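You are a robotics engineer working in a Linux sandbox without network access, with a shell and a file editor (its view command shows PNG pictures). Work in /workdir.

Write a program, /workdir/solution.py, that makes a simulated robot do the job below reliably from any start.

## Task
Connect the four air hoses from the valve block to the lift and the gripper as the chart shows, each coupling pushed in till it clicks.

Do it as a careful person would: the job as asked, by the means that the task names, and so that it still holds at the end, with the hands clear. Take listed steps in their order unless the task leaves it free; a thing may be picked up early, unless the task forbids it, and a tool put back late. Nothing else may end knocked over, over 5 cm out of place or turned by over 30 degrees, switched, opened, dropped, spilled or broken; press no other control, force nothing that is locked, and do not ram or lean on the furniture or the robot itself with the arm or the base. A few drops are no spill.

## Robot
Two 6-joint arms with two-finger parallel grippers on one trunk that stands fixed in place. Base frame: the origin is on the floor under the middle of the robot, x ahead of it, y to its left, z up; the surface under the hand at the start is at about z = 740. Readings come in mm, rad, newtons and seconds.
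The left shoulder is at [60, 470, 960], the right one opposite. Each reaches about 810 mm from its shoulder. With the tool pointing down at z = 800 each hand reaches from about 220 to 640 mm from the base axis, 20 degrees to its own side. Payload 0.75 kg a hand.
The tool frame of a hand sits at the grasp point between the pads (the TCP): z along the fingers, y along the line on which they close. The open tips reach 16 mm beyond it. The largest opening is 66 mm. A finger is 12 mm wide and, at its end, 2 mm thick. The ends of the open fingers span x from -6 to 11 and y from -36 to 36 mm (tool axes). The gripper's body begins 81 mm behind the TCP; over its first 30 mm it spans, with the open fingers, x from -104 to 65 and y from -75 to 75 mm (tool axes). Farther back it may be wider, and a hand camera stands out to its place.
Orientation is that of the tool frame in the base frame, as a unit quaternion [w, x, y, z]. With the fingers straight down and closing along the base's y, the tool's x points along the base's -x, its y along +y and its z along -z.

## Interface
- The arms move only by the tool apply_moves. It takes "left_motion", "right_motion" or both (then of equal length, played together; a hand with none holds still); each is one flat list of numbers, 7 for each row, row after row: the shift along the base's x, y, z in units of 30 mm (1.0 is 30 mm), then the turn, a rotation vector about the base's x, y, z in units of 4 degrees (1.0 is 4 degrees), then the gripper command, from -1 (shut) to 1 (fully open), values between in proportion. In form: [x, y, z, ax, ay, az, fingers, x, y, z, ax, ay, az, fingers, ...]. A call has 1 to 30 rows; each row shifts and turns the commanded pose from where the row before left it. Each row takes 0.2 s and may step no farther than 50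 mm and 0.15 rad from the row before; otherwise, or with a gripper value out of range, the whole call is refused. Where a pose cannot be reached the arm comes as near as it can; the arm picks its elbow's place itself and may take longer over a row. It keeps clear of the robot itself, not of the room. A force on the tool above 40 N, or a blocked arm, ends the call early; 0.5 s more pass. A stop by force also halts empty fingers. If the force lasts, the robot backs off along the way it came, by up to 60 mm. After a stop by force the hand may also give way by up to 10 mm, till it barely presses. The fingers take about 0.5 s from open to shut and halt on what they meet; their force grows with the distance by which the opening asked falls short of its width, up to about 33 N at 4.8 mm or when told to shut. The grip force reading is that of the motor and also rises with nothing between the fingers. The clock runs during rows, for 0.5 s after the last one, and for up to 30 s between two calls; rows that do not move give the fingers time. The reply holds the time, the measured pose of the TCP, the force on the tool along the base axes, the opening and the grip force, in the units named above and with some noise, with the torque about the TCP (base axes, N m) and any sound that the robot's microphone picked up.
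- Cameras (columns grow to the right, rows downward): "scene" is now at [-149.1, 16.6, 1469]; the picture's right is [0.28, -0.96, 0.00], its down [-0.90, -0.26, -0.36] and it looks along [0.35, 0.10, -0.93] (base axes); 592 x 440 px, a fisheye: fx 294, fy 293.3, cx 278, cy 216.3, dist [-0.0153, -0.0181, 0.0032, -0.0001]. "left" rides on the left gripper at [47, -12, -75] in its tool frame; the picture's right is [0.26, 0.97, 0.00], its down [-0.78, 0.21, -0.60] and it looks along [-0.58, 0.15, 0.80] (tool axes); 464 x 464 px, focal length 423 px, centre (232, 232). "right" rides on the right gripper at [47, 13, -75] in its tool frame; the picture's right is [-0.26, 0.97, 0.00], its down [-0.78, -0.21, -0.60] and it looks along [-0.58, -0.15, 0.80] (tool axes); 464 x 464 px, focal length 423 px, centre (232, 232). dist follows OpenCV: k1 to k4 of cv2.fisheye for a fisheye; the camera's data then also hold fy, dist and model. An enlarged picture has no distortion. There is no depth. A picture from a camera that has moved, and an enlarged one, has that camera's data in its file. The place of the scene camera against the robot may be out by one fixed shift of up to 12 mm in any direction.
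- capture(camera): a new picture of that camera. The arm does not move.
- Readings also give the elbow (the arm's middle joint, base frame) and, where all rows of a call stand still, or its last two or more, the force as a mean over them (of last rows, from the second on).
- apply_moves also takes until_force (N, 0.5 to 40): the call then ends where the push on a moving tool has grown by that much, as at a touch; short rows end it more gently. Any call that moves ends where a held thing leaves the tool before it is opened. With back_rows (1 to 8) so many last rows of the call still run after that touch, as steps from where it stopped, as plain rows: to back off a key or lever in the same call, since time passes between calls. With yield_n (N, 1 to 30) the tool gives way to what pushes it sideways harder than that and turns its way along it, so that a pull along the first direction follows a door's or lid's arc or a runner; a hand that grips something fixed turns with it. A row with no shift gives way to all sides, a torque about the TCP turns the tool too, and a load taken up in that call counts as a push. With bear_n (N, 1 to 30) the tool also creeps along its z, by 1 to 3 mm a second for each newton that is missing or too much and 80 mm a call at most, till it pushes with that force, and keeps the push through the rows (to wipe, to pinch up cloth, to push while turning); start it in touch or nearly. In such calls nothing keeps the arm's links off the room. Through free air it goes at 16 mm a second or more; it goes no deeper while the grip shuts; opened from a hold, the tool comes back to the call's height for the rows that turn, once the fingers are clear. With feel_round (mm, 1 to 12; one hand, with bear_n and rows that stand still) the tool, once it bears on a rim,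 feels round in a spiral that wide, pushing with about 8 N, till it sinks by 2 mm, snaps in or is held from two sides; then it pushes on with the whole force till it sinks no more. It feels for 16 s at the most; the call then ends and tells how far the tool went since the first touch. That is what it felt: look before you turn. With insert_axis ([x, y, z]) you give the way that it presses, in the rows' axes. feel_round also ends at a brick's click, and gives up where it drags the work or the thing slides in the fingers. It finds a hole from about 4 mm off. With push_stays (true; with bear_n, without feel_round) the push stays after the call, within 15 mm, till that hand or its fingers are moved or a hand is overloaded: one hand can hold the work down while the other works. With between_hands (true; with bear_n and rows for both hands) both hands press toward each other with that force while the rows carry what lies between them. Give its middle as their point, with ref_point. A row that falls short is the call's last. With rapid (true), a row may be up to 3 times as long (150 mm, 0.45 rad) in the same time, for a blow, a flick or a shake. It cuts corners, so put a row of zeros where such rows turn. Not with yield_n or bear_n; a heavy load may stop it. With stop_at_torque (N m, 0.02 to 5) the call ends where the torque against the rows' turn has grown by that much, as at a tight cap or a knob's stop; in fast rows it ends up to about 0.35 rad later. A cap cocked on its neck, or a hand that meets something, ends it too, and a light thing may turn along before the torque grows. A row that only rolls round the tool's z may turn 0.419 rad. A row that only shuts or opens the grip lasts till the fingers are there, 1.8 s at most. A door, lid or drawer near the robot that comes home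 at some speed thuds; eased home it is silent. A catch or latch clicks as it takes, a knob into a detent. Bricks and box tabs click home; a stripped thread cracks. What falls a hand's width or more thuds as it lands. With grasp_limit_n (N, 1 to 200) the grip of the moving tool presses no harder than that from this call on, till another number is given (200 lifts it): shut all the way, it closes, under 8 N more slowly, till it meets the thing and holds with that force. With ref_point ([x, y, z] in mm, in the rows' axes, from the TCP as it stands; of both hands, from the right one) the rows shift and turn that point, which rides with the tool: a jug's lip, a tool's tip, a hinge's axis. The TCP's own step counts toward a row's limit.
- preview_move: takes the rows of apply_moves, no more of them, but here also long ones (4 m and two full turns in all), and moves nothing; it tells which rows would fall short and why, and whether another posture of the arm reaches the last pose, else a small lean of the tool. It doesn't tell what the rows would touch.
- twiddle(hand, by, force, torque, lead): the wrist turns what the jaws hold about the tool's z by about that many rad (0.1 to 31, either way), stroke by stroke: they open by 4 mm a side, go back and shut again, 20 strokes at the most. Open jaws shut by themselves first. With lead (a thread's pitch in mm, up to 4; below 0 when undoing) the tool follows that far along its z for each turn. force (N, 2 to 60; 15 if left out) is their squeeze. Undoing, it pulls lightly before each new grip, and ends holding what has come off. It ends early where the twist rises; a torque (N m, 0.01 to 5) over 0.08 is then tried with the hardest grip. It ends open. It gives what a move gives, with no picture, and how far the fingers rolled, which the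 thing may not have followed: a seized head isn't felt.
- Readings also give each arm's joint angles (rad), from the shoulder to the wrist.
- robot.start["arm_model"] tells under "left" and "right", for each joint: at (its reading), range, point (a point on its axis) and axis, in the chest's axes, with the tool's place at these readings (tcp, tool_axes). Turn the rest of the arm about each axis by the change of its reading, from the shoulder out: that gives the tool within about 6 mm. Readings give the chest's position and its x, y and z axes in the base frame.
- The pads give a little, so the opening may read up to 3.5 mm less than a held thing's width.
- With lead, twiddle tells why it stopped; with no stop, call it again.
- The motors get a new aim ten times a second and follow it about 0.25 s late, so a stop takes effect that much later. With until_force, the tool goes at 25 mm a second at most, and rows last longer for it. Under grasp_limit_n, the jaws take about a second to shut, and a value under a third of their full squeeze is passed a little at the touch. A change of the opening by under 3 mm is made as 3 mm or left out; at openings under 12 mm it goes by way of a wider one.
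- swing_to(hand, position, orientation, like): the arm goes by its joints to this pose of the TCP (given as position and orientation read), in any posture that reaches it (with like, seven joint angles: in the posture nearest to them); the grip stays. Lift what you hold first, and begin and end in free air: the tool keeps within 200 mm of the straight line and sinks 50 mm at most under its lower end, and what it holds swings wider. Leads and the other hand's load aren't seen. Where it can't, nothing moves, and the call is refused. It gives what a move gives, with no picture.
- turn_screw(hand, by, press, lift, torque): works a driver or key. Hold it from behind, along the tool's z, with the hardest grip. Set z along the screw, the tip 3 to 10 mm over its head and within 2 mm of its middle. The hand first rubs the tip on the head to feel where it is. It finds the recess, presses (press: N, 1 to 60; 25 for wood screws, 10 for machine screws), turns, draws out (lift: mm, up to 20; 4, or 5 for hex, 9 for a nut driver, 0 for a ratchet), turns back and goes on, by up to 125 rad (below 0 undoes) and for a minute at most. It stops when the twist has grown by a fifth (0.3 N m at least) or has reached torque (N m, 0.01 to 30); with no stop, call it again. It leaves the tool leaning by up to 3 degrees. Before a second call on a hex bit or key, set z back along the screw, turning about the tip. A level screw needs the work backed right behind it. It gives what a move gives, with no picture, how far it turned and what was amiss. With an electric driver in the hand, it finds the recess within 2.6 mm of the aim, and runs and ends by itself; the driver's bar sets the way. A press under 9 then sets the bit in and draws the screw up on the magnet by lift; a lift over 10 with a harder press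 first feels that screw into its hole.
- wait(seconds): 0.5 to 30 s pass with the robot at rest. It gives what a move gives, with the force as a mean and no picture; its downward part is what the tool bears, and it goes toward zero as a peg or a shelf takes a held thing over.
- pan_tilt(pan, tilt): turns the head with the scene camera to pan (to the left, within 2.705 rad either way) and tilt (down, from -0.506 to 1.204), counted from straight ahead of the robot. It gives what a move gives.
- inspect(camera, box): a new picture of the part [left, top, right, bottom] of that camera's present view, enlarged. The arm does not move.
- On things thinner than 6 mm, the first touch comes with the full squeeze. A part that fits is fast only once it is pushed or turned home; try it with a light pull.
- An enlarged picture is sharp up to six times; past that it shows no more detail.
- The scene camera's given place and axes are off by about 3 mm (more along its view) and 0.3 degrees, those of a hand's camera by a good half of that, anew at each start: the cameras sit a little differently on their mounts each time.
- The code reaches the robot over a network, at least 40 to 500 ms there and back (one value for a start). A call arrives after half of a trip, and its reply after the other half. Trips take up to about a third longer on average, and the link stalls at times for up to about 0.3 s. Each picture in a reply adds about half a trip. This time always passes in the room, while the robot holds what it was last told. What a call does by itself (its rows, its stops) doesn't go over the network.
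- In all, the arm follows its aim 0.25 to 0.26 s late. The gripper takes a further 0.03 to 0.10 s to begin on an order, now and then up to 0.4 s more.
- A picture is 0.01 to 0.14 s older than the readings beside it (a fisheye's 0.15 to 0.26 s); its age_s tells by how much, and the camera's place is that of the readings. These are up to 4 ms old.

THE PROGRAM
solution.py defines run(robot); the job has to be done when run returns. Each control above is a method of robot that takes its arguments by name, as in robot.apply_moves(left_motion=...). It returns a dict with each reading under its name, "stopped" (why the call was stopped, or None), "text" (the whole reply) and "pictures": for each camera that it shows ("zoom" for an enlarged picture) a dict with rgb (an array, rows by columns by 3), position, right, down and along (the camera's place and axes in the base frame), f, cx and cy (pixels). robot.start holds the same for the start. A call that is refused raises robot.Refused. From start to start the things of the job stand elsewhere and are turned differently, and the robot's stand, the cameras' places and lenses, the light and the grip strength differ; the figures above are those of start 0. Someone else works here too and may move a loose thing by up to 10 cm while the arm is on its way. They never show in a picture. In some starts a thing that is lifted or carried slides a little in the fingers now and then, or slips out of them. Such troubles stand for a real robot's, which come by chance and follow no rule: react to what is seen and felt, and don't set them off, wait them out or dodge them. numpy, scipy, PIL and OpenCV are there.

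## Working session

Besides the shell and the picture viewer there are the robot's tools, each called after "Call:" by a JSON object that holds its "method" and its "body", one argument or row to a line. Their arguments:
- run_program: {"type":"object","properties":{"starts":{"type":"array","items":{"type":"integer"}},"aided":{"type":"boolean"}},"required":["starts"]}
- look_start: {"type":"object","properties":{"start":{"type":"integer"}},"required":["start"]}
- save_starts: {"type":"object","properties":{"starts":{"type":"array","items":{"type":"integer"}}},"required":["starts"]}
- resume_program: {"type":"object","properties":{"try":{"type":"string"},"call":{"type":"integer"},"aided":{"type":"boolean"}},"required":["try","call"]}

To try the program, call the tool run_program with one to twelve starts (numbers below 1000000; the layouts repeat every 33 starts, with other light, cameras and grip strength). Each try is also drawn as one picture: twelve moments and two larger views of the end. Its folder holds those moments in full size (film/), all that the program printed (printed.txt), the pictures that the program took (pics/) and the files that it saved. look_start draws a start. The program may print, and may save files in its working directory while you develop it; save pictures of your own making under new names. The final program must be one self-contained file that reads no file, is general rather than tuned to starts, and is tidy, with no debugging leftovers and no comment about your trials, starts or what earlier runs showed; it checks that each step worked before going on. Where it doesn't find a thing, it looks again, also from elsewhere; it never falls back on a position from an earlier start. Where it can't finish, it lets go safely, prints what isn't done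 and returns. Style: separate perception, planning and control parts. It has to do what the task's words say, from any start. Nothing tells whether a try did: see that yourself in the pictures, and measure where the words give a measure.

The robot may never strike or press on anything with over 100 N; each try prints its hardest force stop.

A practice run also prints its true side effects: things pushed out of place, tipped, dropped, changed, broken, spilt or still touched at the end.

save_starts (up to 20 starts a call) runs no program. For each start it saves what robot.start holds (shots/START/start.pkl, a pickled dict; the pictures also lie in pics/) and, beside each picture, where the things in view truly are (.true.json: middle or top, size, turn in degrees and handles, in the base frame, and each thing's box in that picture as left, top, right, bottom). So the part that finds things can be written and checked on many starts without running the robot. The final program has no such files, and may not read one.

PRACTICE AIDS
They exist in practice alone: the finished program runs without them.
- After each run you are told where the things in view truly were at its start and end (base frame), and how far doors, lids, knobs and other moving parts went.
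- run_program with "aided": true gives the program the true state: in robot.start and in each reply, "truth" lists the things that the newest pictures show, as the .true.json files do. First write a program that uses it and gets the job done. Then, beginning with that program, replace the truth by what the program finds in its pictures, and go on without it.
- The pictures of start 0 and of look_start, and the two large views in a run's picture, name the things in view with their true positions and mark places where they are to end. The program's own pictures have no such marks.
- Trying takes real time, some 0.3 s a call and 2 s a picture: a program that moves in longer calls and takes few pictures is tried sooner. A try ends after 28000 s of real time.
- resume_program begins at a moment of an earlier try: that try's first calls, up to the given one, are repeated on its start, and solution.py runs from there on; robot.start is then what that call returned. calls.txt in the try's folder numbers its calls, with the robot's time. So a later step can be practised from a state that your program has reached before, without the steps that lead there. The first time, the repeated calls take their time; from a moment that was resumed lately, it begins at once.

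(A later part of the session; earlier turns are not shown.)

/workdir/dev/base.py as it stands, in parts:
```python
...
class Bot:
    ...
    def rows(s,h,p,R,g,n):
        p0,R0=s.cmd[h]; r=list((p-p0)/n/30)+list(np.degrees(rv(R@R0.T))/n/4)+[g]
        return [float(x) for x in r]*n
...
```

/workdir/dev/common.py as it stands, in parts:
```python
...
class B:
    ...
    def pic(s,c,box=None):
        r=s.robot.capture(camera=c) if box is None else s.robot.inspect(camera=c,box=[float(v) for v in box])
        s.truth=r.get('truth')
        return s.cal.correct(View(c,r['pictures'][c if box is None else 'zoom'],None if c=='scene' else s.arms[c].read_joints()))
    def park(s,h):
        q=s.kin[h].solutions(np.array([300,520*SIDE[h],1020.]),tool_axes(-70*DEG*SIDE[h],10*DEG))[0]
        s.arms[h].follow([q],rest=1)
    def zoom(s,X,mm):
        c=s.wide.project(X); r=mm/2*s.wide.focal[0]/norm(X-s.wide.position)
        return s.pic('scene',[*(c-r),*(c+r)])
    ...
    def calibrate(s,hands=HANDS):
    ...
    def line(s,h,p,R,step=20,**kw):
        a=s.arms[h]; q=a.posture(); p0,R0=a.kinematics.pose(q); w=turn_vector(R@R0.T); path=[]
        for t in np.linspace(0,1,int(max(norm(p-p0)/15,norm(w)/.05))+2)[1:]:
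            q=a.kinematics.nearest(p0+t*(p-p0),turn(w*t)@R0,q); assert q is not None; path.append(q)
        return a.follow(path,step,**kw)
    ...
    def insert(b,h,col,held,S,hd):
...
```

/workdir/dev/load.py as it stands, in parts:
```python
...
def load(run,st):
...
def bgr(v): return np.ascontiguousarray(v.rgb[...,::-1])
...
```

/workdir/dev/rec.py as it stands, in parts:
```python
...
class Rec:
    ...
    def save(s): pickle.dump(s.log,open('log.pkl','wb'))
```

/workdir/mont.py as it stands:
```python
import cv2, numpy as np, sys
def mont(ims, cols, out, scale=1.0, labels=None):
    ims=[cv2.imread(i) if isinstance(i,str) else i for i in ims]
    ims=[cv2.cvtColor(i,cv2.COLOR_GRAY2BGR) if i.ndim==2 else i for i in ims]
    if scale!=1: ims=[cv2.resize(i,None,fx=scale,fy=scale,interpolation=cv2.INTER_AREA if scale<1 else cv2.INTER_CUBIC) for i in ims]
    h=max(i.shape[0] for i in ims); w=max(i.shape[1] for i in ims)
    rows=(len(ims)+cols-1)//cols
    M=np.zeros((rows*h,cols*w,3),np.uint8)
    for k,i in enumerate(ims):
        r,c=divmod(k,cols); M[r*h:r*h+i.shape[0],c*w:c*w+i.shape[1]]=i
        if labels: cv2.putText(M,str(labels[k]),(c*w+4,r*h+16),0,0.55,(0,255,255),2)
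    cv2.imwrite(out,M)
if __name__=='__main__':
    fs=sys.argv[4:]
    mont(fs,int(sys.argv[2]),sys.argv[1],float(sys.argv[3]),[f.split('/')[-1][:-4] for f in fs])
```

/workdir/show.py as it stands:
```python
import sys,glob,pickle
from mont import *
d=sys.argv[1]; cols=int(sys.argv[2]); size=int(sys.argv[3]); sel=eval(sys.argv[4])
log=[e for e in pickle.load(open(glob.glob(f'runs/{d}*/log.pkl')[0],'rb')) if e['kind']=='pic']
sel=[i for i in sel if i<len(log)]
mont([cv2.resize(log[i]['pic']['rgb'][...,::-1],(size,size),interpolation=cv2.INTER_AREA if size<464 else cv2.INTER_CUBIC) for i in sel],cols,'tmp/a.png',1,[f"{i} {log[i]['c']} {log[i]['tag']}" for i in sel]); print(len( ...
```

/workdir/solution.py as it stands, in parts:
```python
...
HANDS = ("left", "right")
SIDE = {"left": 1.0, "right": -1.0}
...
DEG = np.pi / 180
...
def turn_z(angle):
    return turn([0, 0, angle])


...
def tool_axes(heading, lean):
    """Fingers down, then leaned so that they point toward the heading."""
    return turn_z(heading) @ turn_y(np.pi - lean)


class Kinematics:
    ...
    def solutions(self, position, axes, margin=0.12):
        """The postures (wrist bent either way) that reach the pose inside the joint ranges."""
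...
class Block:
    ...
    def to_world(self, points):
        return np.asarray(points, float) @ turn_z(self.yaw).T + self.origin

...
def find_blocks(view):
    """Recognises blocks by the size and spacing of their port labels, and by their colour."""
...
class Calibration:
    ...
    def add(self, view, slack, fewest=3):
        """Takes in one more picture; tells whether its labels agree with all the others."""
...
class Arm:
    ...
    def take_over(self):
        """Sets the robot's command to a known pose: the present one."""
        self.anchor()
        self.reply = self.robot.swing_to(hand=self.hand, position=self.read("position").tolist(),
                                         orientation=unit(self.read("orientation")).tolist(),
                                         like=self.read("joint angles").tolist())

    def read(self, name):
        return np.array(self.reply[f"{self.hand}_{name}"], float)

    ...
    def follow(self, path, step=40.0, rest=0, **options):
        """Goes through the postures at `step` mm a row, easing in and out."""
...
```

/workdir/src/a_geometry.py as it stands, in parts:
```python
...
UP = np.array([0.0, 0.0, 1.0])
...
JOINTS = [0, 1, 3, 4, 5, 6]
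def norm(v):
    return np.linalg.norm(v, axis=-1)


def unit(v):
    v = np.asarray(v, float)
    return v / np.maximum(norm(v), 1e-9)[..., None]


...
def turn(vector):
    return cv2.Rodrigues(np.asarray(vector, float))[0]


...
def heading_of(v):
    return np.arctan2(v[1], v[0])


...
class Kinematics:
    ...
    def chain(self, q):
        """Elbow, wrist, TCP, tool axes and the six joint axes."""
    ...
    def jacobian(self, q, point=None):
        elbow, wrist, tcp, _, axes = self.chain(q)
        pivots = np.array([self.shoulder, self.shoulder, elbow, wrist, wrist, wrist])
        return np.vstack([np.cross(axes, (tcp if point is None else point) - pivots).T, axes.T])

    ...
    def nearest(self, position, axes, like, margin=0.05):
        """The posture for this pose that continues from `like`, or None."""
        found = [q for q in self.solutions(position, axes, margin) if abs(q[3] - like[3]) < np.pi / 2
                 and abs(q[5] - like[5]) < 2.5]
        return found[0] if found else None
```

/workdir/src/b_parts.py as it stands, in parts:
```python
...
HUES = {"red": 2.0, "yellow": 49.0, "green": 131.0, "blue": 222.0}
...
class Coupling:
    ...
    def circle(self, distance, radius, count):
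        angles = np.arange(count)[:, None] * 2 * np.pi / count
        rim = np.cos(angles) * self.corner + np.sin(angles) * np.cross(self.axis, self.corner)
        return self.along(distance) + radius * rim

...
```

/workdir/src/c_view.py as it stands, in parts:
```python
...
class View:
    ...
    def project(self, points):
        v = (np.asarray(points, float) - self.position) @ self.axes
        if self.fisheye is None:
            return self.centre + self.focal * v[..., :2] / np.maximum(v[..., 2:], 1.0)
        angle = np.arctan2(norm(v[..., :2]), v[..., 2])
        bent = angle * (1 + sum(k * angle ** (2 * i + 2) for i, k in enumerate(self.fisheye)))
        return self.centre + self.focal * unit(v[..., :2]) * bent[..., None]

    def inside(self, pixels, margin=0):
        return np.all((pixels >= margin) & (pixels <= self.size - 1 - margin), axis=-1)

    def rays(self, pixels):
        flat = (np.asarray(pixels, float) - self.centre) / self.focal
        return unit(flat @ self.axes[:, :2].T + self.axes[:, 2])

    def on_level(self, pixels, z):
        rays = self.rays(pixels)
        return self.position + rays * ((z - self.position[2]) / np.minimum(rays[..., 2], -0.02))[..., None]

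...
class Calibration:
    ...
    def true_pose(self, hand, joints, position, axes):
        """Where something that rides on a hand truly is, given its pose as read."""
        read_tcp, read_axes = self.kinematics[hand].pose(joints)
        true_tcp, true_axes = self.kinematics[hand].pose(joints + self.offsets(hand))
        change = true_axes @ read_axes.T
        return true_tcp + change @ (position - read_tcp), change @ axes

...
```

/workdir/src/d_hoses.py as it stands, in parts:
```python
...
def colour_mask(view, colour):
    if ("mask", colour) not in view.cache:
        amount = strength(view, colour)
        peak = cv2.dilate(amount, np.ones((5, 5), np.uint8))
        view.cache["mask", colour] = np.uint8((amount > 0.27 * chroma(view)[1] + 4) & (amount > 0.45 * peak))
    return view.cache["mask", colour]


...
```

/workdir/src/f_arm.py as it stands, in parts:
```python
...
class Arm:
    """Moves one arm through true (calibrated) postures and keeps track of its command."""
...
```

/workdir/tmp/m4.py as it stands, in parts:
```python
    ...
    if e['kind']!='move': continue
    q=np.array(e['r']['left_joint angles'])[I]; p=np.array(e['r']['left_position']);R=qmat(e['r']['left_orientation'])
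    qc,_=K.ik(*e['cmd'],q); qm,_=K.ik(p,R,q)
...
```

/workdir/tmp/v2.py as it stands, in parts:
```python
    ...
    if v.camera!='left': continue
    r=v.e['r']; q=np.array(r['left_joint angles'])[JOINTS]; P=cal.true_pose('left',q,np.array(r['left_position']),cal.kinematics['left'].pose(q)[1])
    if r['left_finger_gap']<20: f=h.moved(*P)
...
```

Call:
{"method": "run_program", "body": {
  "starts": [0],
  "aided": true
}}

```text
start 0: the program ran to its end; ended at 745 s after 349 calls; force stops 0; side effects: none; picture: runs/018_start0/film.png
truly, at the start (base frame, mm): yellow hose middle [364.0, 342.0, 743.0]; yellow coupling middle [267.0, 397.0, 746.0], turned -106.0 degrees; yellow coupling middle [252.0, 347.0, 746.0], turned -106.0 degrees; green hose middle [367.0, -253.0, 743.0]; green coupling middle [262.0, -213.0, 746.0], turned -98.0 degrees; green coupling middle [255.0, -264.0, 746.0], turned -98.0 degrees; blue hose middle [485.0, 265.0, 743.0]; blue coupling middle [374.0, 274.0, 746.0], turned -81.0 degrees; blue coupling middle [382.0, 223.0, 746.0], turned -81.0 degrees; red hose middle [530.0, -354.0, 743.0]; red coupling middle [419.0, -352.0, 746.0], turned -78.0 degrees; red coupling middle [429.0, -403.0, 746.0], turned -78.0 degrees
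truly, at the end (base frame, mm): yellow hose middle [416.0, 70.0, 804.0]; yellow coupling middle [502.0, 59.0, 804.0], turned 123.0 degrees; yellow coupling middle [339.0, 106.0, 813.0], turned 33.0 degrees; green hose middle [499.0, 115.0, 781.0]; green coupling middle [402.0, 204.0, 746.0], turned -173.0 degrees; green coupling middle [484.0, 35.0, 813.0], turned -61.0 degrees; blue hose middle [439.0, -90.0, 812.0]; blue coupling middle [484.0, -15.0, 808.0], turned -156.0 degrees; blue coupling middle [339.0, -114.0, 808.0], turned 25.0 degrees; red hose middle [420.0, -28.0, 812.0]; red coupling middle [339.0, -58.0, 808.0], turned 146.0 degrees; red coupling middle [484.0, -65.0, 808.0], turned -1.0 degrees
True True True True True True True True True True True True True 
held [ 1.02  0.   13.06] [ 0.22 -1.2  12.04] [ 0.84 -0.01  0.54] 12.6
[337.0, 20.0, 992.0] 2
held [-3.51 -0.    8.31] [-5.08  1.04  9.14] [ 0.81 -0.02  0.59] 11.0
[ 0.76  0.76  1.49  1.82  0.32 -2.06]
   ! 82 182.6 heard: snap
17 T 484 -15 808 1 at [ -0.8  -1.6 -11.7] [0.5 0.1 0.3] F [ 0.5 -1.9 14.9] 12.4
[ 0.59  0.41  2.2   1.77  0.7  -2.47]
21 T 339 -113 811 3 at [  0.7   0.8 -10.2] [-0.6 -0.8  0.5] F [-4.8 -1.2 25.4] 10.8
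   ! 104 219.5 heard: snap
call 112
held [ 1.32  0.   11.9 ] [ 1.65 -0.4  11.23] [0.84 0.   0.54] 12.6
[346.0, -28.0, 990.0] 5
held [-1.46  0.    7.58] [1.42 0.66 8.47] [0.77 0.04 0.63] 6.0
[ 0.98  0.79  1.42  1.52 -0.38 -1.25]
21 T 485 36 812 4 at [  2.8   1.3 -11. ] [ 0.4  0.2 -0. ] F [-3.8 -6.  22.9] 12.4
[ 0.51  0.35  2.25  1.61  0.71 -2.35]
21 T 335 185 812 2 at [ -0.6   0.4 -16.9] [ 0.3 -0.5 -0.2] F [-6.2  8.9 30.9] 5.8
call 190
held [ 1.24 -0.   13.9 ] [ 1.11 -0.98 13.72] [ 0.84 -0.01  0.54] 12.4
[333.0, 23.0, 990.0] 4
held [-3.58 -0.    6.57] [-4.91  0.86  6.67] [ 0.81 -0.    0.59] 11.0
[ 0.93  0.81  1.38  1.33  0.59 -1.77]
21 T 339 105 812 4 at [ -0.2  -0.2 -10.9] [-0.  -0.4  0.1] F [-0.2 -3.4 20.9] 11.0
[ 0.46  0.75  1.52  1.34  0.88 -2.06]
21 T 487 84 820 1 at [ 2.2 -1.9  0.7] [ 0.1 -0.7 -0.2] F [ 1.4  0.4 21.6] 12.4
call 269
held [ 1.01  0.   12.68] [ 1.77  0.72 11.86] [ 0.83 -0.    0.55] 12.4
[336.0, -12.0, 997.0] 2
held [-3.1   0.    8.47] [-2.8  -0.59  9.65] [0.8  0.01 0.6 ] 11.0
[ 0.88  0.71  1.56  1.4   0.61 -1.89]
   ! 318 689.4 heard: snap
21 T 339 -57 808 2 at [ -1.1  -0.5 -12.8] [ 0.7 -0.5  0.1] F [ 3.1 -6.6 14.6] 10.8
[ 0.48  0.76  1.5   1.33  0.87 -2.01]
   ! 339 728.4 heard: snap
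17 T 484 -65 808 1 at [  0.2   1.  -15.6] [-0.4 -0.2  0.3] F [-2.5 -1.1 16.3] 12.4
call 349
```

```bash
cd /workdir && python3 - <<'E'
import pickle
log=[e for e in pickle.load(open('runs/018_start0/log.pkl','rb')) if e['kind']=='pic']
print([(i,e['c'][0],e['tag'][:1]) for i,e in enumerate(log)][15:32])
E
python3 show.py 018 4 440 "[20,21,22,24,27,28,37,38,41,55,69,70]"
```

```text
[(15, 'l', 'b'), (16, 'l', 'b'), (17, 'l', 'b'), (18, 'l', 'b'), (19, 's', 'b'), (20, 'r', 'b'), (21, 'r', 'b'), (22, 's', 'b'), (23, 'l', 'b'), (24, 's', 'b'), (25, 'r', 'b'), (26, 's', 'b'), (27, 's', 'b'), (28, 'l', 'b'), (29, 'r', 'g'), (30, 'r', 'g'), (31, 'r', 'g')]
71
```

View /workdir/tmp/a.png

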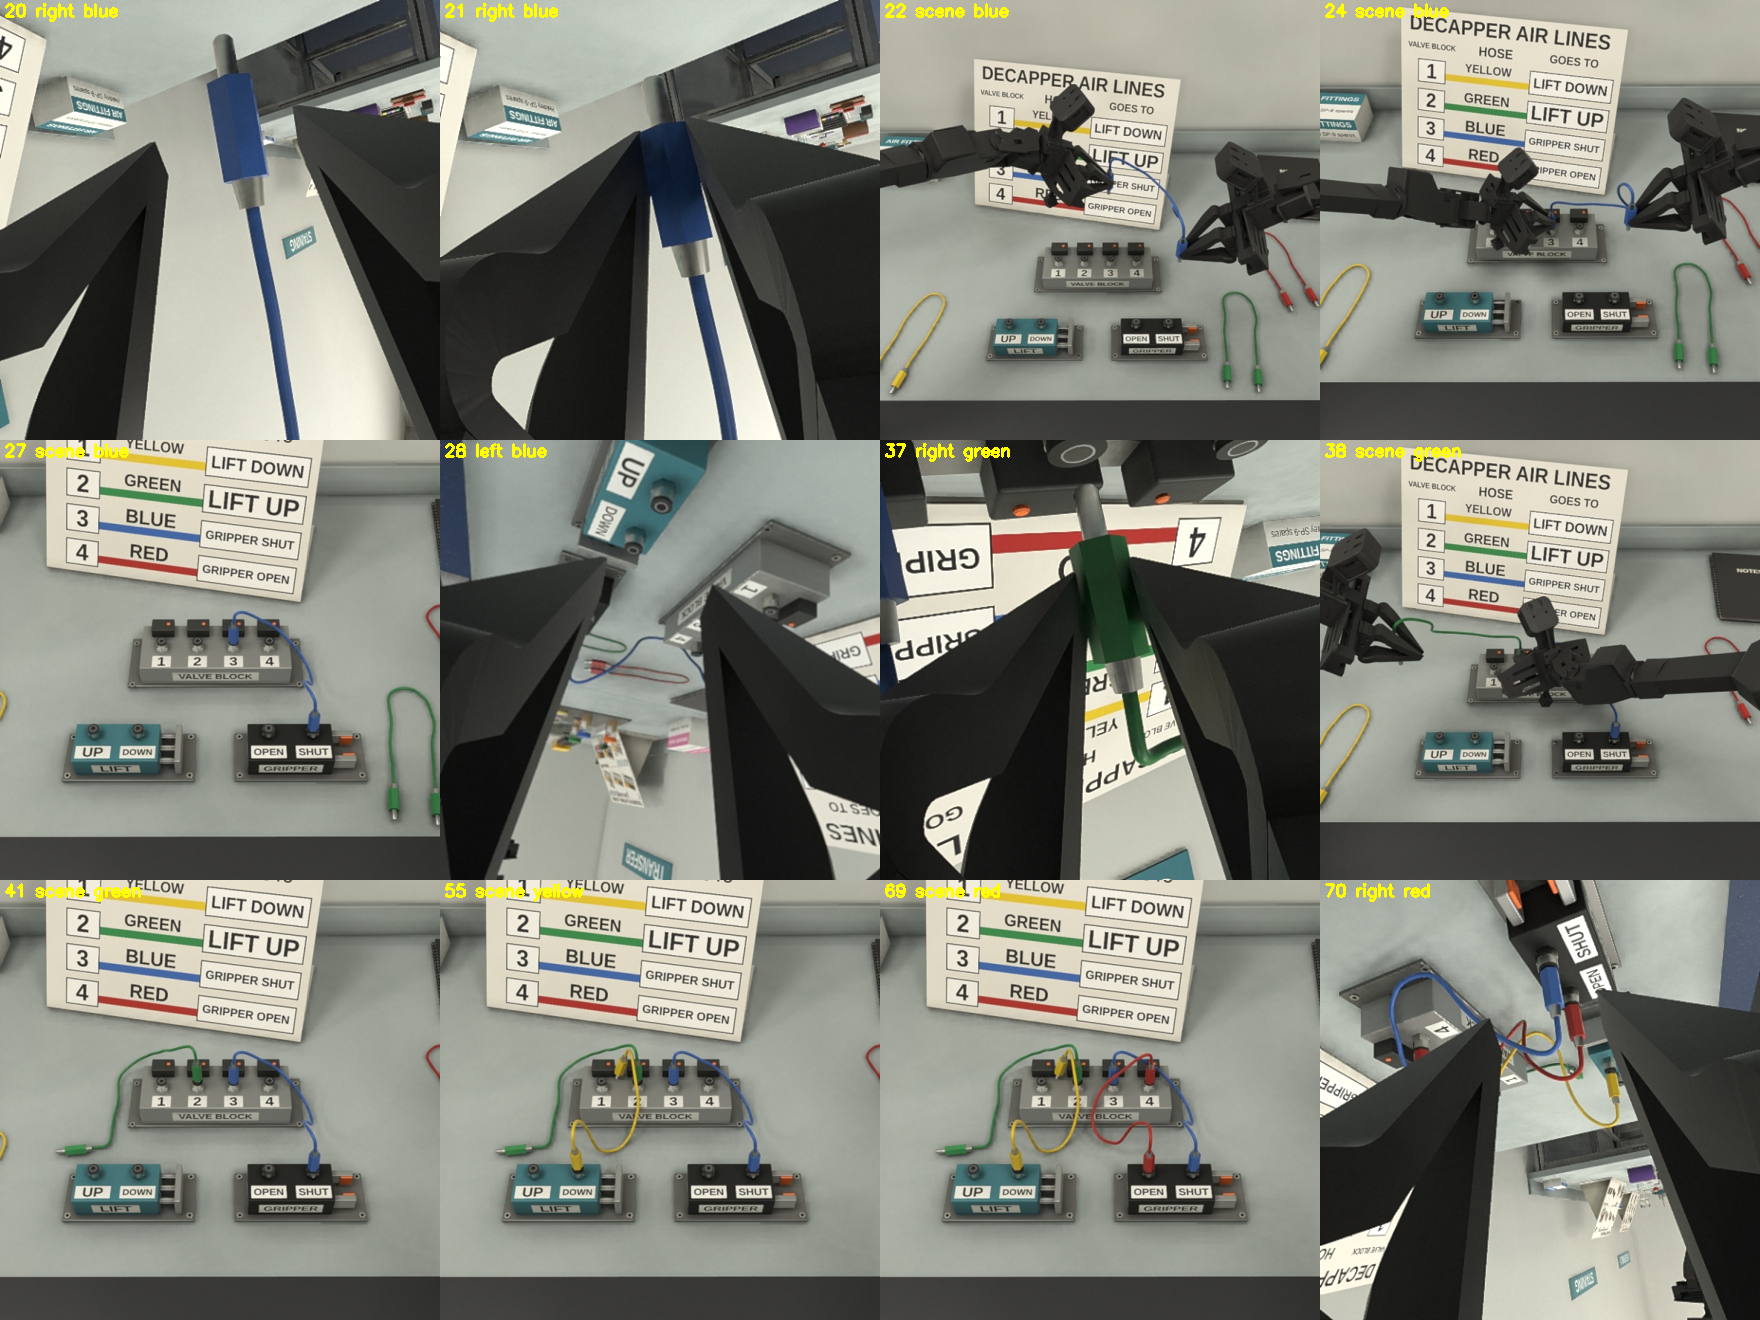

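```bash
cd /workdir && cp exp.py tmp/exp18.py && cat > exp.py <<'E'
def main(b):
    b.calibrate(['left']); h='left'; a=b.arms[h]; a.opening=30; b.robot.tag='s'
    for hd,ln,ro in [(-90,90,r) for r in(-150,-120,-90,-60,-30,0,30)]+[(-20,60,0),(-90,20,0),(0,-40,0),(0,-40,60),(0,-40,-90),(-130,40,30)]:
        R=tool_axes(hd*DEG,ln*DEG)@turn_z(ro*DEG); p=np.array([330,80,1000.])
        q=[q for q in a.kinematics.solutions(p,R) if q[4]>0]
        if not q: print('no'); continue
        a.follow(q,rest=3); b.zoom(p-R[:,2]*110,380)
    print(a.read('finger_gap'))
E
cat src/*.py dev/common.py exp.py > solution.py
```

```text
(no output)
```

Call:
{"method": "run_program", "body": {
  "starts": [0],
  "aided": true
}}

```text
start 0: the program ran to its end; ended at 72 s after 40 calls; force stops 0; side effects: none; picture: runs/019_start0/film.png
truly, at the start (base frame, mm): yellow hose middle [364.0, 342.0, 743.0]; yellow coupling middle [267.0, 397.0, 746.0], turned -106.0 degrees; yellow coupling middle [252.0, 347.0, 746.0], turned -106.0 degrees; green hose middle [367.0, -253.0, 743.0]; green coupling middle [262.0, -213.0, 746.0], turned -98.0 degrees; green coupling middle [255.0, -264.0, 746.0], turned -98.0 degrees; blue hose middle [485.0, 265.0, 743.0]; blue coupling middle [374.0, 274.0, 746.0], turned -81.0 degrees; blue coupling middle [382.0, 223.0, 746.0], turned -81.0 degrees; red hose middle [530.0, -354.0, 743.0]; red coupling middle [419.0, -352.0, 746.0], turned -78.0 degrees; red coupling middle [429.0, -403.0, 746.0], turned -78.0 degrees
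truly, at the end (base frame, mm): yellow hose middle [364.0, 342.0, 743.0]; yellow coupling middle [267.0, 397.0, 746.0], turned -106.0 degrees; yellow coupling middle [252.0, 347.0, 746.0], turned -106.0 degrees; green hose middle [367.0, -253.0, 743.0]; green coupling middle [262.0, -213.0, 746.0], turned -98.0 degrees; green coupling middle [255.0, -264.0, 746.0], turned -98.0 degrees; blue hose middle [485.0, 265.0, 743.0]; blue coupling middle [374.0, 274.0, 746.0], turned -81.0 degrees; blue coupling middle [382.0, 223.0, 746.0], turned -81.0 degrees; red hose middle [530.0, -354.0, 743.0]; red coupling middle [419.0, -352.0, 746.0], turned -78.0 degrees; red coupling middle [429.0, -403.0, 746.0], turned -78.0 degrees
True True True True True True True True 
no
no
no
no
30.0
```

```bash
cd /workdir && cat > tmp/hull.py <<'E'
import sys; sys.path.insert(0,'dev')
from load import *
cal,V,log=load(19,0); k=cal.kinematics['left']
gx,gy,gz=np.arange(-130,80,1.5),np.arange(-90,90,1.5),np.arange(-240,25,1.5)
G=np.stack(np.meshgrid(gx,gy,gz,indexing='ij'),-1).reshape(-1,3).astype(np.float32)
for v in V:
    if v.e['tag']!='s': continue
    r=v.e['r']; P,Q=cal.true_pose('left',np.array(r['left_joint angles'])[JOINTS],np.array(r['left_position']),Rotation.from_quat(np.roll(r['left_orientation'],-1)).as_matrix())
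    m=cv2.dilate(np.uint8(v.rgb.max(2)<105),np.ones((2,2),np.uint8)); u=v.project(P+G@Q.T); ins=v.inside(u); u=np.clip(np.round(u).astype(int),0,591)
    G=G[(m[u[:,1],u[:,0]]>0)|~ins]
np.save('tmp/hull.npy',G)
ims=[]
for ax,sel in((0,G),(1,G)):
    im=np.full((830,660,3),255,np.uint8)
    for p in np.unique(sel[:,[ax,2]],axis=0): cv2.circle(im,(int(400+3*p[0]),int(740+3*p[1])),3,(90,90,90),-1)
    for g in range(-240,100,20):
        cv2.line(im,(400+3*g,0),(400+3*g,830),(255,180,180)); cv2.line(im,(0,740+3*g),(660,740+3*g),(255,180,180)); cv2.putText(im,str(g),(2,738+3*g),0,.4,(0,0,255)); cv2.putText(im,str(g),(390+3*g,822),0,.4,(0,0,255))
    ims.append(im)
mont(ims,2,'tmp/a.png')
for z in [15,12,6,0,-9,-21,-30,-39,-51,-60,-69,-78]:
    s=G[(abs(G[:,2]-z)<.8)&(G[:,1]>8)&(G[:,0]>-60)]
    if len(s): print(z,s[:,0].min(),s[:,0].max(),'|',s[:,1].min(),s[:,1].max())
E
python3 tmp/hull.py
```

```text
15 -1.0 15.5 | 10.5 19.5
12 -2.5 11.0 | 15.0 19.5
6 -4.0 57.5 | 15.0 27.0
0 -7.0 59.0 | 16.5 30.0
-9 -10.0 15.5 | 18.0 30.0
-21 -16.0 18.5 | 19.5 36.0
-30 -20.5 21.5 | 19.5 40.5
-39 -26.5 27.5 | 21.0 40.5
-51 -28.0 29.0 | 18.0 42.0
-60 -20.5 21.5 | 22.5 42.0
-69 -47.5 27.5 | 9.0 64.5
-78 -32.5 29.0 | 9.0 76.5
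```

View /workdir/tmp/a.png

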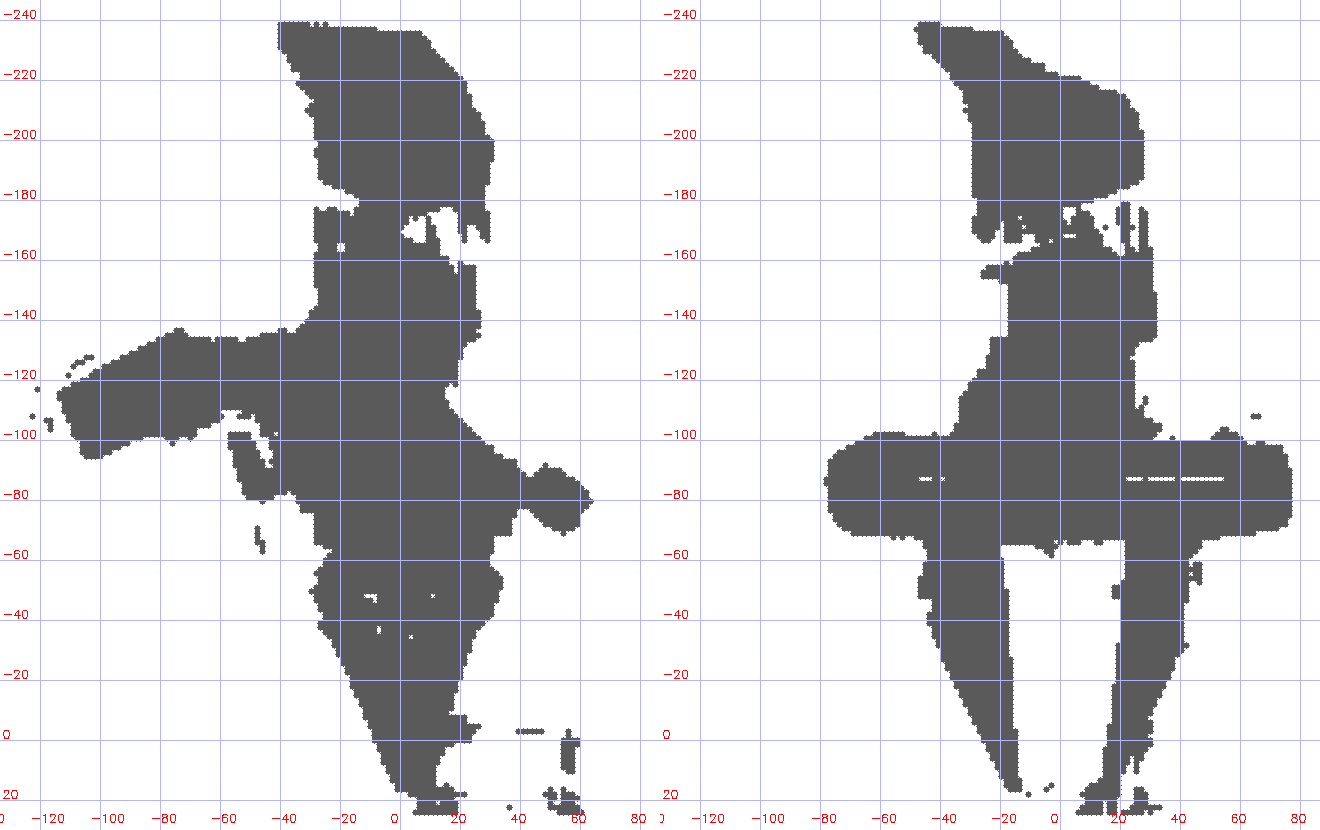

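```bash
cd /workdir && cat > exp.py <<'E'
def main(b):
    s=b; cal=b.cal
    for h in HANDS: s.arms[h].take_over(); s.park(h)
    s.robot.pan_tilt(pan=0,tilt=.9); s.wide=s.pic('scene')
    v=s.zoom(np.array([420,0,780.]),700); s.cal.blocks=find_blocks(v)
    ok=[cal.add(s.zoom(k.origin,260),.03,2) for k in cal.blocks.values()]
    if sum(ok)<3: print(ok)
    s.zoom(cal.blocks['valve'].to_world([240,30,80]),620)
    for h in HANDS: s.zoom(np.array([400,340*SIDE[h],740.]),620)
    b.note['truth']=b.robot.start['truth']+sum([e['truth'] for e in b.robot.log if e['kind']=='pic'],[])
E
cat src/*.py dev/common.py exp.py > solution.py
cat > tmp/t.py <<'E'
import sys; sys.path.insert(0,'dev')
from load import *
ims=[]
for st in (0,7,17,18):
    cal,V,log=load(9,st); ims.append(bgr(V[5]))
mont(ims[:3]+[bgr(v) for v in V[2:5]],3,'tmp/a.png')
E
python3 tmp/t.py
```

```text
(no output)
```

View /workdir/tmp/a.png

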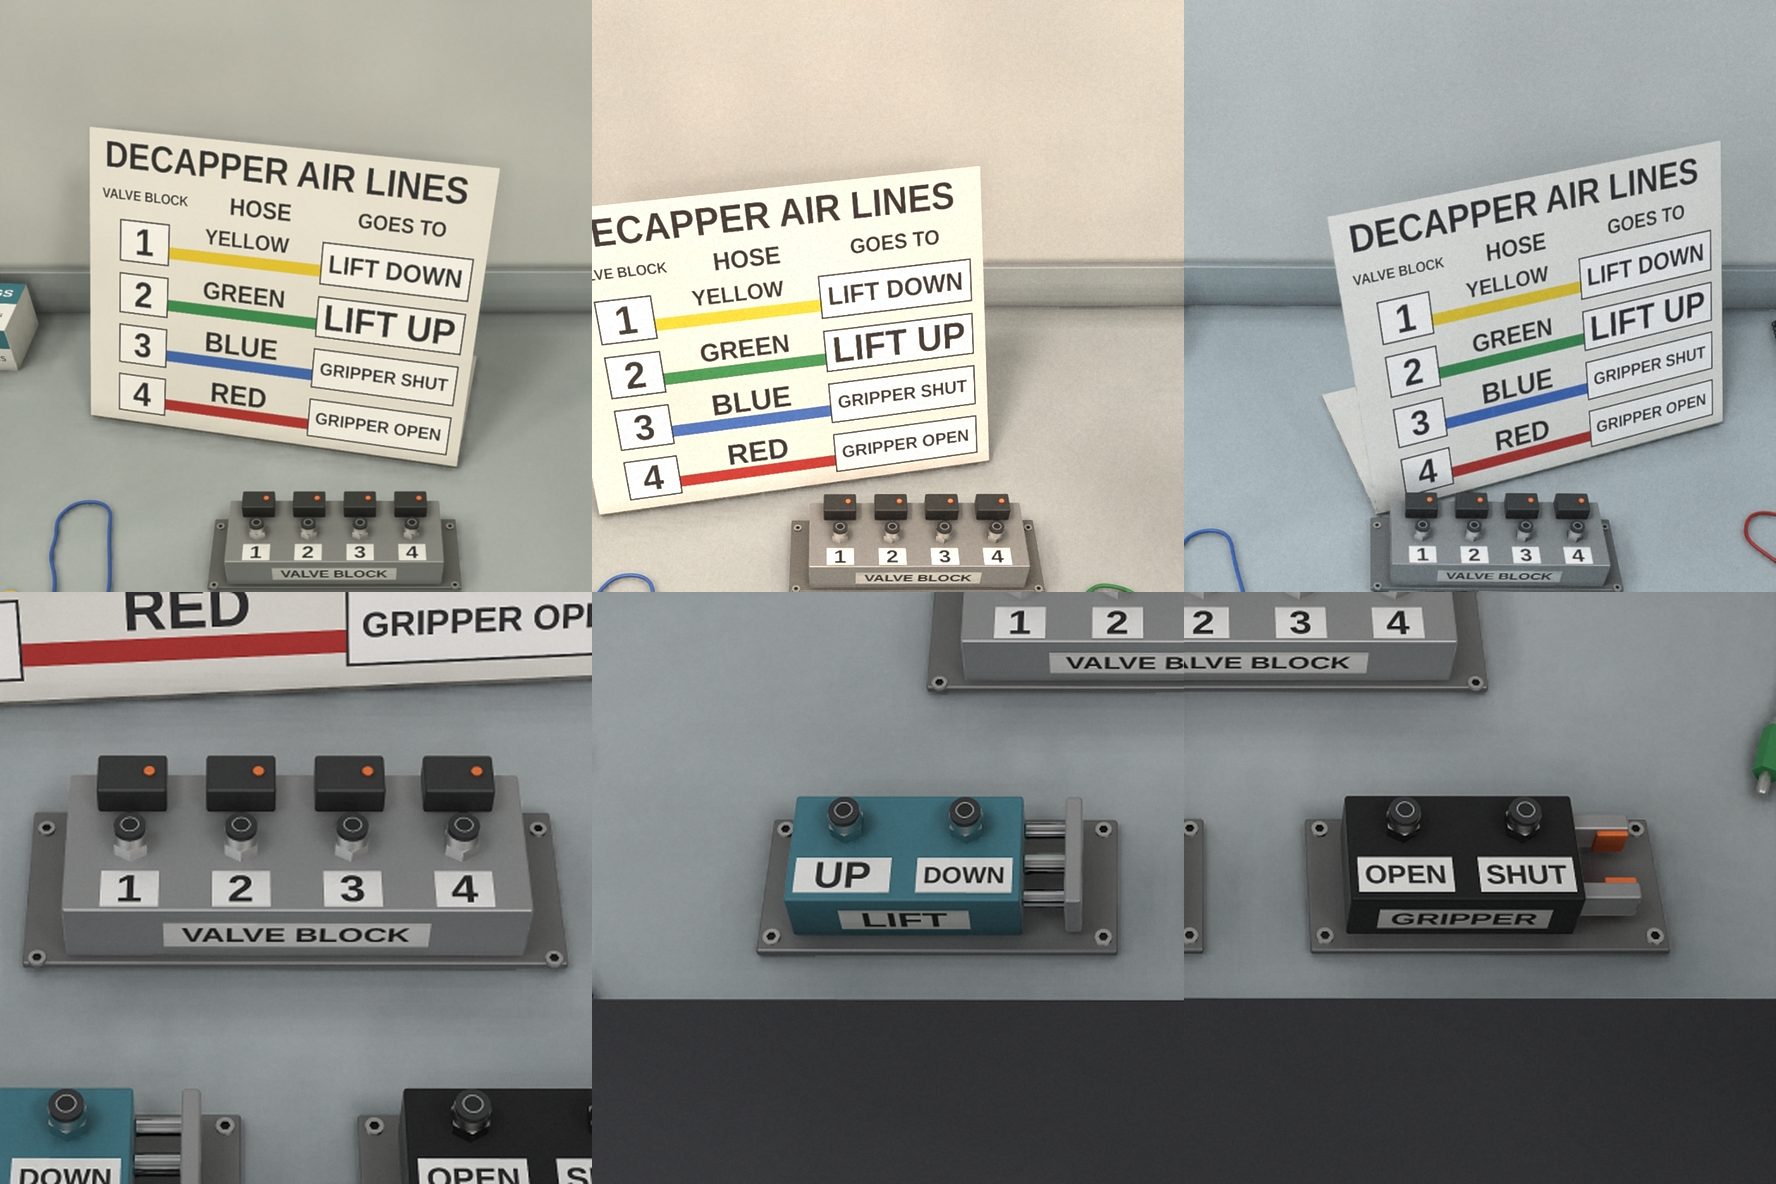

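```bash
cd /workdir && cat > tmp/t.py <<'E'
import sys; sys.path.insert(0,'dev')
from load import *
cal,V,log=load(9,0); v=V[5]
BL,BR=v.on_level([[91,414],[458,466]],741); u=unit(BR-BL); n=np.cross(UP,u); M=(BL+BR)/2; print(BL,BR,norm(BR-BL),heading_of(n)/DEG,M)
for z in(990,1005,1020):
    T=v.on_level([[90,127],[500,168]],z); print(z,(T-M)@u,(T-M)@n)
T=v.on_level([[90,127],[500,168]],1005); w=unit(T.mean(0)-M-u*((T.mean(0)-M)@u)); N=np.cross(u,w); print('lean',np.arccos(w[2])/DEG)
def pl(p):
    r=v.rays(p); X=v.position+r*((M-v.position)@N/(r@N))[:,None]; return np.c_[(X-M)@u,(X-M)@w]
print(pl([[120,220],[169,225],[168,267],[120,261],[322,243],[473,259],[467,302],[319,285],[119,373],[165,416],[309,399],[447,456],[90,127],[500,168]]))
for c in HUES:
    k,lab,st,_=cv2.connectedComponentsWithStats(colour_mask(v,c)); i=1+st[1:,4].argmax(); P=pl(np.argwhere(lab==i)[:,::-1]); print(c,P.mean(0),P.std(0)*12**.5)
cal,V,log=load(9,17); print(V[5].on_level([[1323-1184,394],[1376-1184,513],[1723-1184,421]],742))
# sag
for run in (18,):
  cal,V,log=load(run,0); rows=[]
  for h in HANDS:
    k=cal.kinematics[h]
    for e in log:
        if e['kind']=='swing_to' and e['kw']['hand']==h:
            p=np.array(e['kw']['position']); R=Rotation.from_quat(np.roll(e['kw']['orientation'],-1)).as_matrix(); qc=np.array(e['kw']['like'])[JOINTS]; s=np.zeros(6)
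        if e['kind']=='apply_moves' and h+'_motion' in e['kw']:
            for r in np.reshape(e['kw'][h+'_motion'],(-1,7)):
                p=p+r[:3]*30; R=turn(r[3:6]*4*DEG)@R; qn=k.nearest(p,R,qc,-1); s=np.clip(s+(qn-qc)/(Arm.DEAD_BAND/2),-1,1); qc=qn
            qr=np.array(e['r'][h+'_joint angles'])[JOINTS]; z=e['r'][h+'_position'][2]
            if z>838 or 760<z<800:
                el,wr,tcp,ax,_=k.chain(qr); o=turn_z(-qr[0])[:,0]
                rows.append(np.r_[(qr-qc)*1000,s,(el-k.shoulder)@o/300,(wr-el)@o/300,(tcp-wr)@o/200,k.jacobian(qr)[2,3:5]/200,len(e['kw'][h+'_motion'])==56])
  D=np.array(rows)
  for name,d in(('all',D),('settle',D[D[:,-1]>0])):
    print(name,len(d))
    for j in range(6):
        X=np.c_[d[:,6+j],{1:np.c_[d[:,6+j]*(d[:,12]+d[:,13]*.5),d[:,12:15]],2:d[:,13:15],3:d[:,15],4:d[:,16]}.get(j,np.ones(len(d)))]
        x=np.linalg.lstsq(X,d[:,j],rcond=None)[0]; print(j,x,(X@x-d[:,j]).std().round(1))
E
python3 tmp/t.py
```

```text
[702.79 284.28 741.  ] [ 616.3 -130.6  741. ] 423.7953597945979 -11.775883427136414 [659.54  76.84 741.  ]
990 [-222.3   209.38] [171.5  173.06]
1005 [-208.37  210.24] [144.   145.51]
1020 [-194.44  211.09] [116.49 117.96]
lean 28.73645035805929
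[[-176.53  214.19]
 [-122.55  214.79]
 [-122.82  172.42]
 [-176.59  172.67]
 [  41.47  214.29]
 [ 196.69  215.5 ]
 [ 196.73  173.31]
 [  41.82  172.55]
 [-177.95   51.76]
 [-123.2     9.86]
 [  40.77   51.48]
 [ 198.5     9.44]
 [-208.66  300.72]
 [ 210.26  301.44]]
red [-40.49  23.82] [164.7   11.87]
yellow [-39.49 187.18] [163.95  12.24]
green [-39.86 132.96] [163.55  10.18]
blue [-40.33  78.58] [163.93  10.97]
[[ 672.65   41.5   742.  ]
 [ 493.05  -19.93  742.  ]
 [ 633.4  -419.57  742.  ]]
all 153
0 [-5.77 -0.03] 3.5
1 [-1.12 -9.65 13.05 11.9  -3.34] 8.1
2 [-6.01 10.77 -6.52] 7.7
3 [ -2.21 -13.08] 8.8
4 [-1.9  -7.35] 4.3
5 [-3.08  1.53] 9.3
settle 65
0 [-5.7  -0.26] 2.8
1 [ 0.31 -9.77 10.6  12.83 -2.97] 7.4
2 [-3.18 12.8  -8.95] 7.7
3 [ -0.94 -10.76] 10.8
4 [-1.31 -6.46] 4.1
5 [-1.96  1.06] 10.6
```

```bash
cd /workdir && cat > tmp/sag.py <<'E'
import sys; sys.path.insert(0,'dev')
from load import *
cal,V,log=load(18,0); data=[]
for hi,h in enumerate(HANDS):
    k=cal.kinematics[h]
    for e in log:
        if e['kind']=='swing_to' and e['kw']['hand']==h:
            p=np.array(e['kw']['position']); R=Rotation.from_quat(np.roll(e['kw']['orientation'],-1)).as_matrix(); qc=np.array(e['kw']['like'])[JOINTS]; s=np.zeros(6); print(p,e['r'][h+'_position'])
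        if e['kind']=='apply_moves' and h+'_motion' in e['kw']:
            for r in np.reshape(e['kw'][h+'_motion'],(-1,7)):
                p=p+r[:3]*30; R=turn(r[3:6]*4*DEG)@R; qn=k.nearest(p,R,qc,-1); s=np.clip(s+(qn-qc)/(Arm.DEAD_BAND/2),-1,1); qc=qn
            qr=np.array(e['r'][h+'_joint angles'])[JOINTS]; z=e['r'][h+'_position'][2]
            if z>840 or 760<z<800: data.append((hi,k,p,R,qc,qr,s,e['n']))
def res(x):
    o=[]
    for hi,k,p,R,qc,qr,s,n in data:
        el,wr,tcp,ax,_=k.chain(qr); u=turn_z(k.sign[0]*qr[0])[:,0]; a,b,c=(el-k.shoulder)@u/300,(wr-el)@u/300,(tcp-wr)@u/200
        g2=x[12]*a+x[13]*b+x[14]*c; g3=x[15]*b+x[16]*c; J=k.jacobian(qr)
        f=x[17:23]+np.r_[0,x[23]*abs(g2),0,0,0,0]
        qq=qc+np.linalg.solve(J,np.r_[x[6*hi:6*hi+3],x[6*hi+3:6*hi+6]/1000])
        o.append((qr-qq)*1000-np.r_[0,g2,g3,x[24]*J[2,3:5]/200,0]+s*f)
    return np.array(o)
r=least_squares(lambda x:res(x).ravel(),np.r_[np.zeros(12),np.ones(13)],loss='soft_l1',f_scale=3); print(r.x[:6],r.x[6:12],r.x[12:17],r.x[17:23],r.x[23:]); E=res(r.x); print(E.std(0),np.median(abs(E),0))
E
python3 tmp/sag.py
```

```text
[ 320.1  152.2 1053. ] [319.8, 152.0, 1050.3]
[ 372.2 -189.  1018.7] [371.9, -188.8, 1015.3]
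[ 0.73  0.34  0.41  0.32 -0.37 -0.71] [-0.93 -0.08 -0.05 -1.19  0.79 -0.28] [14.95 10.29  5.48 10.92  0.85] [ 5.67 -0.41  6.87  1.97  1.47  3.96] [ 0.66 -7.84]
[3.29 3.5  4.94 8.86 3.82 9.4 ] [2.   1.93 3.2  3.61 2.67 5.01]
```

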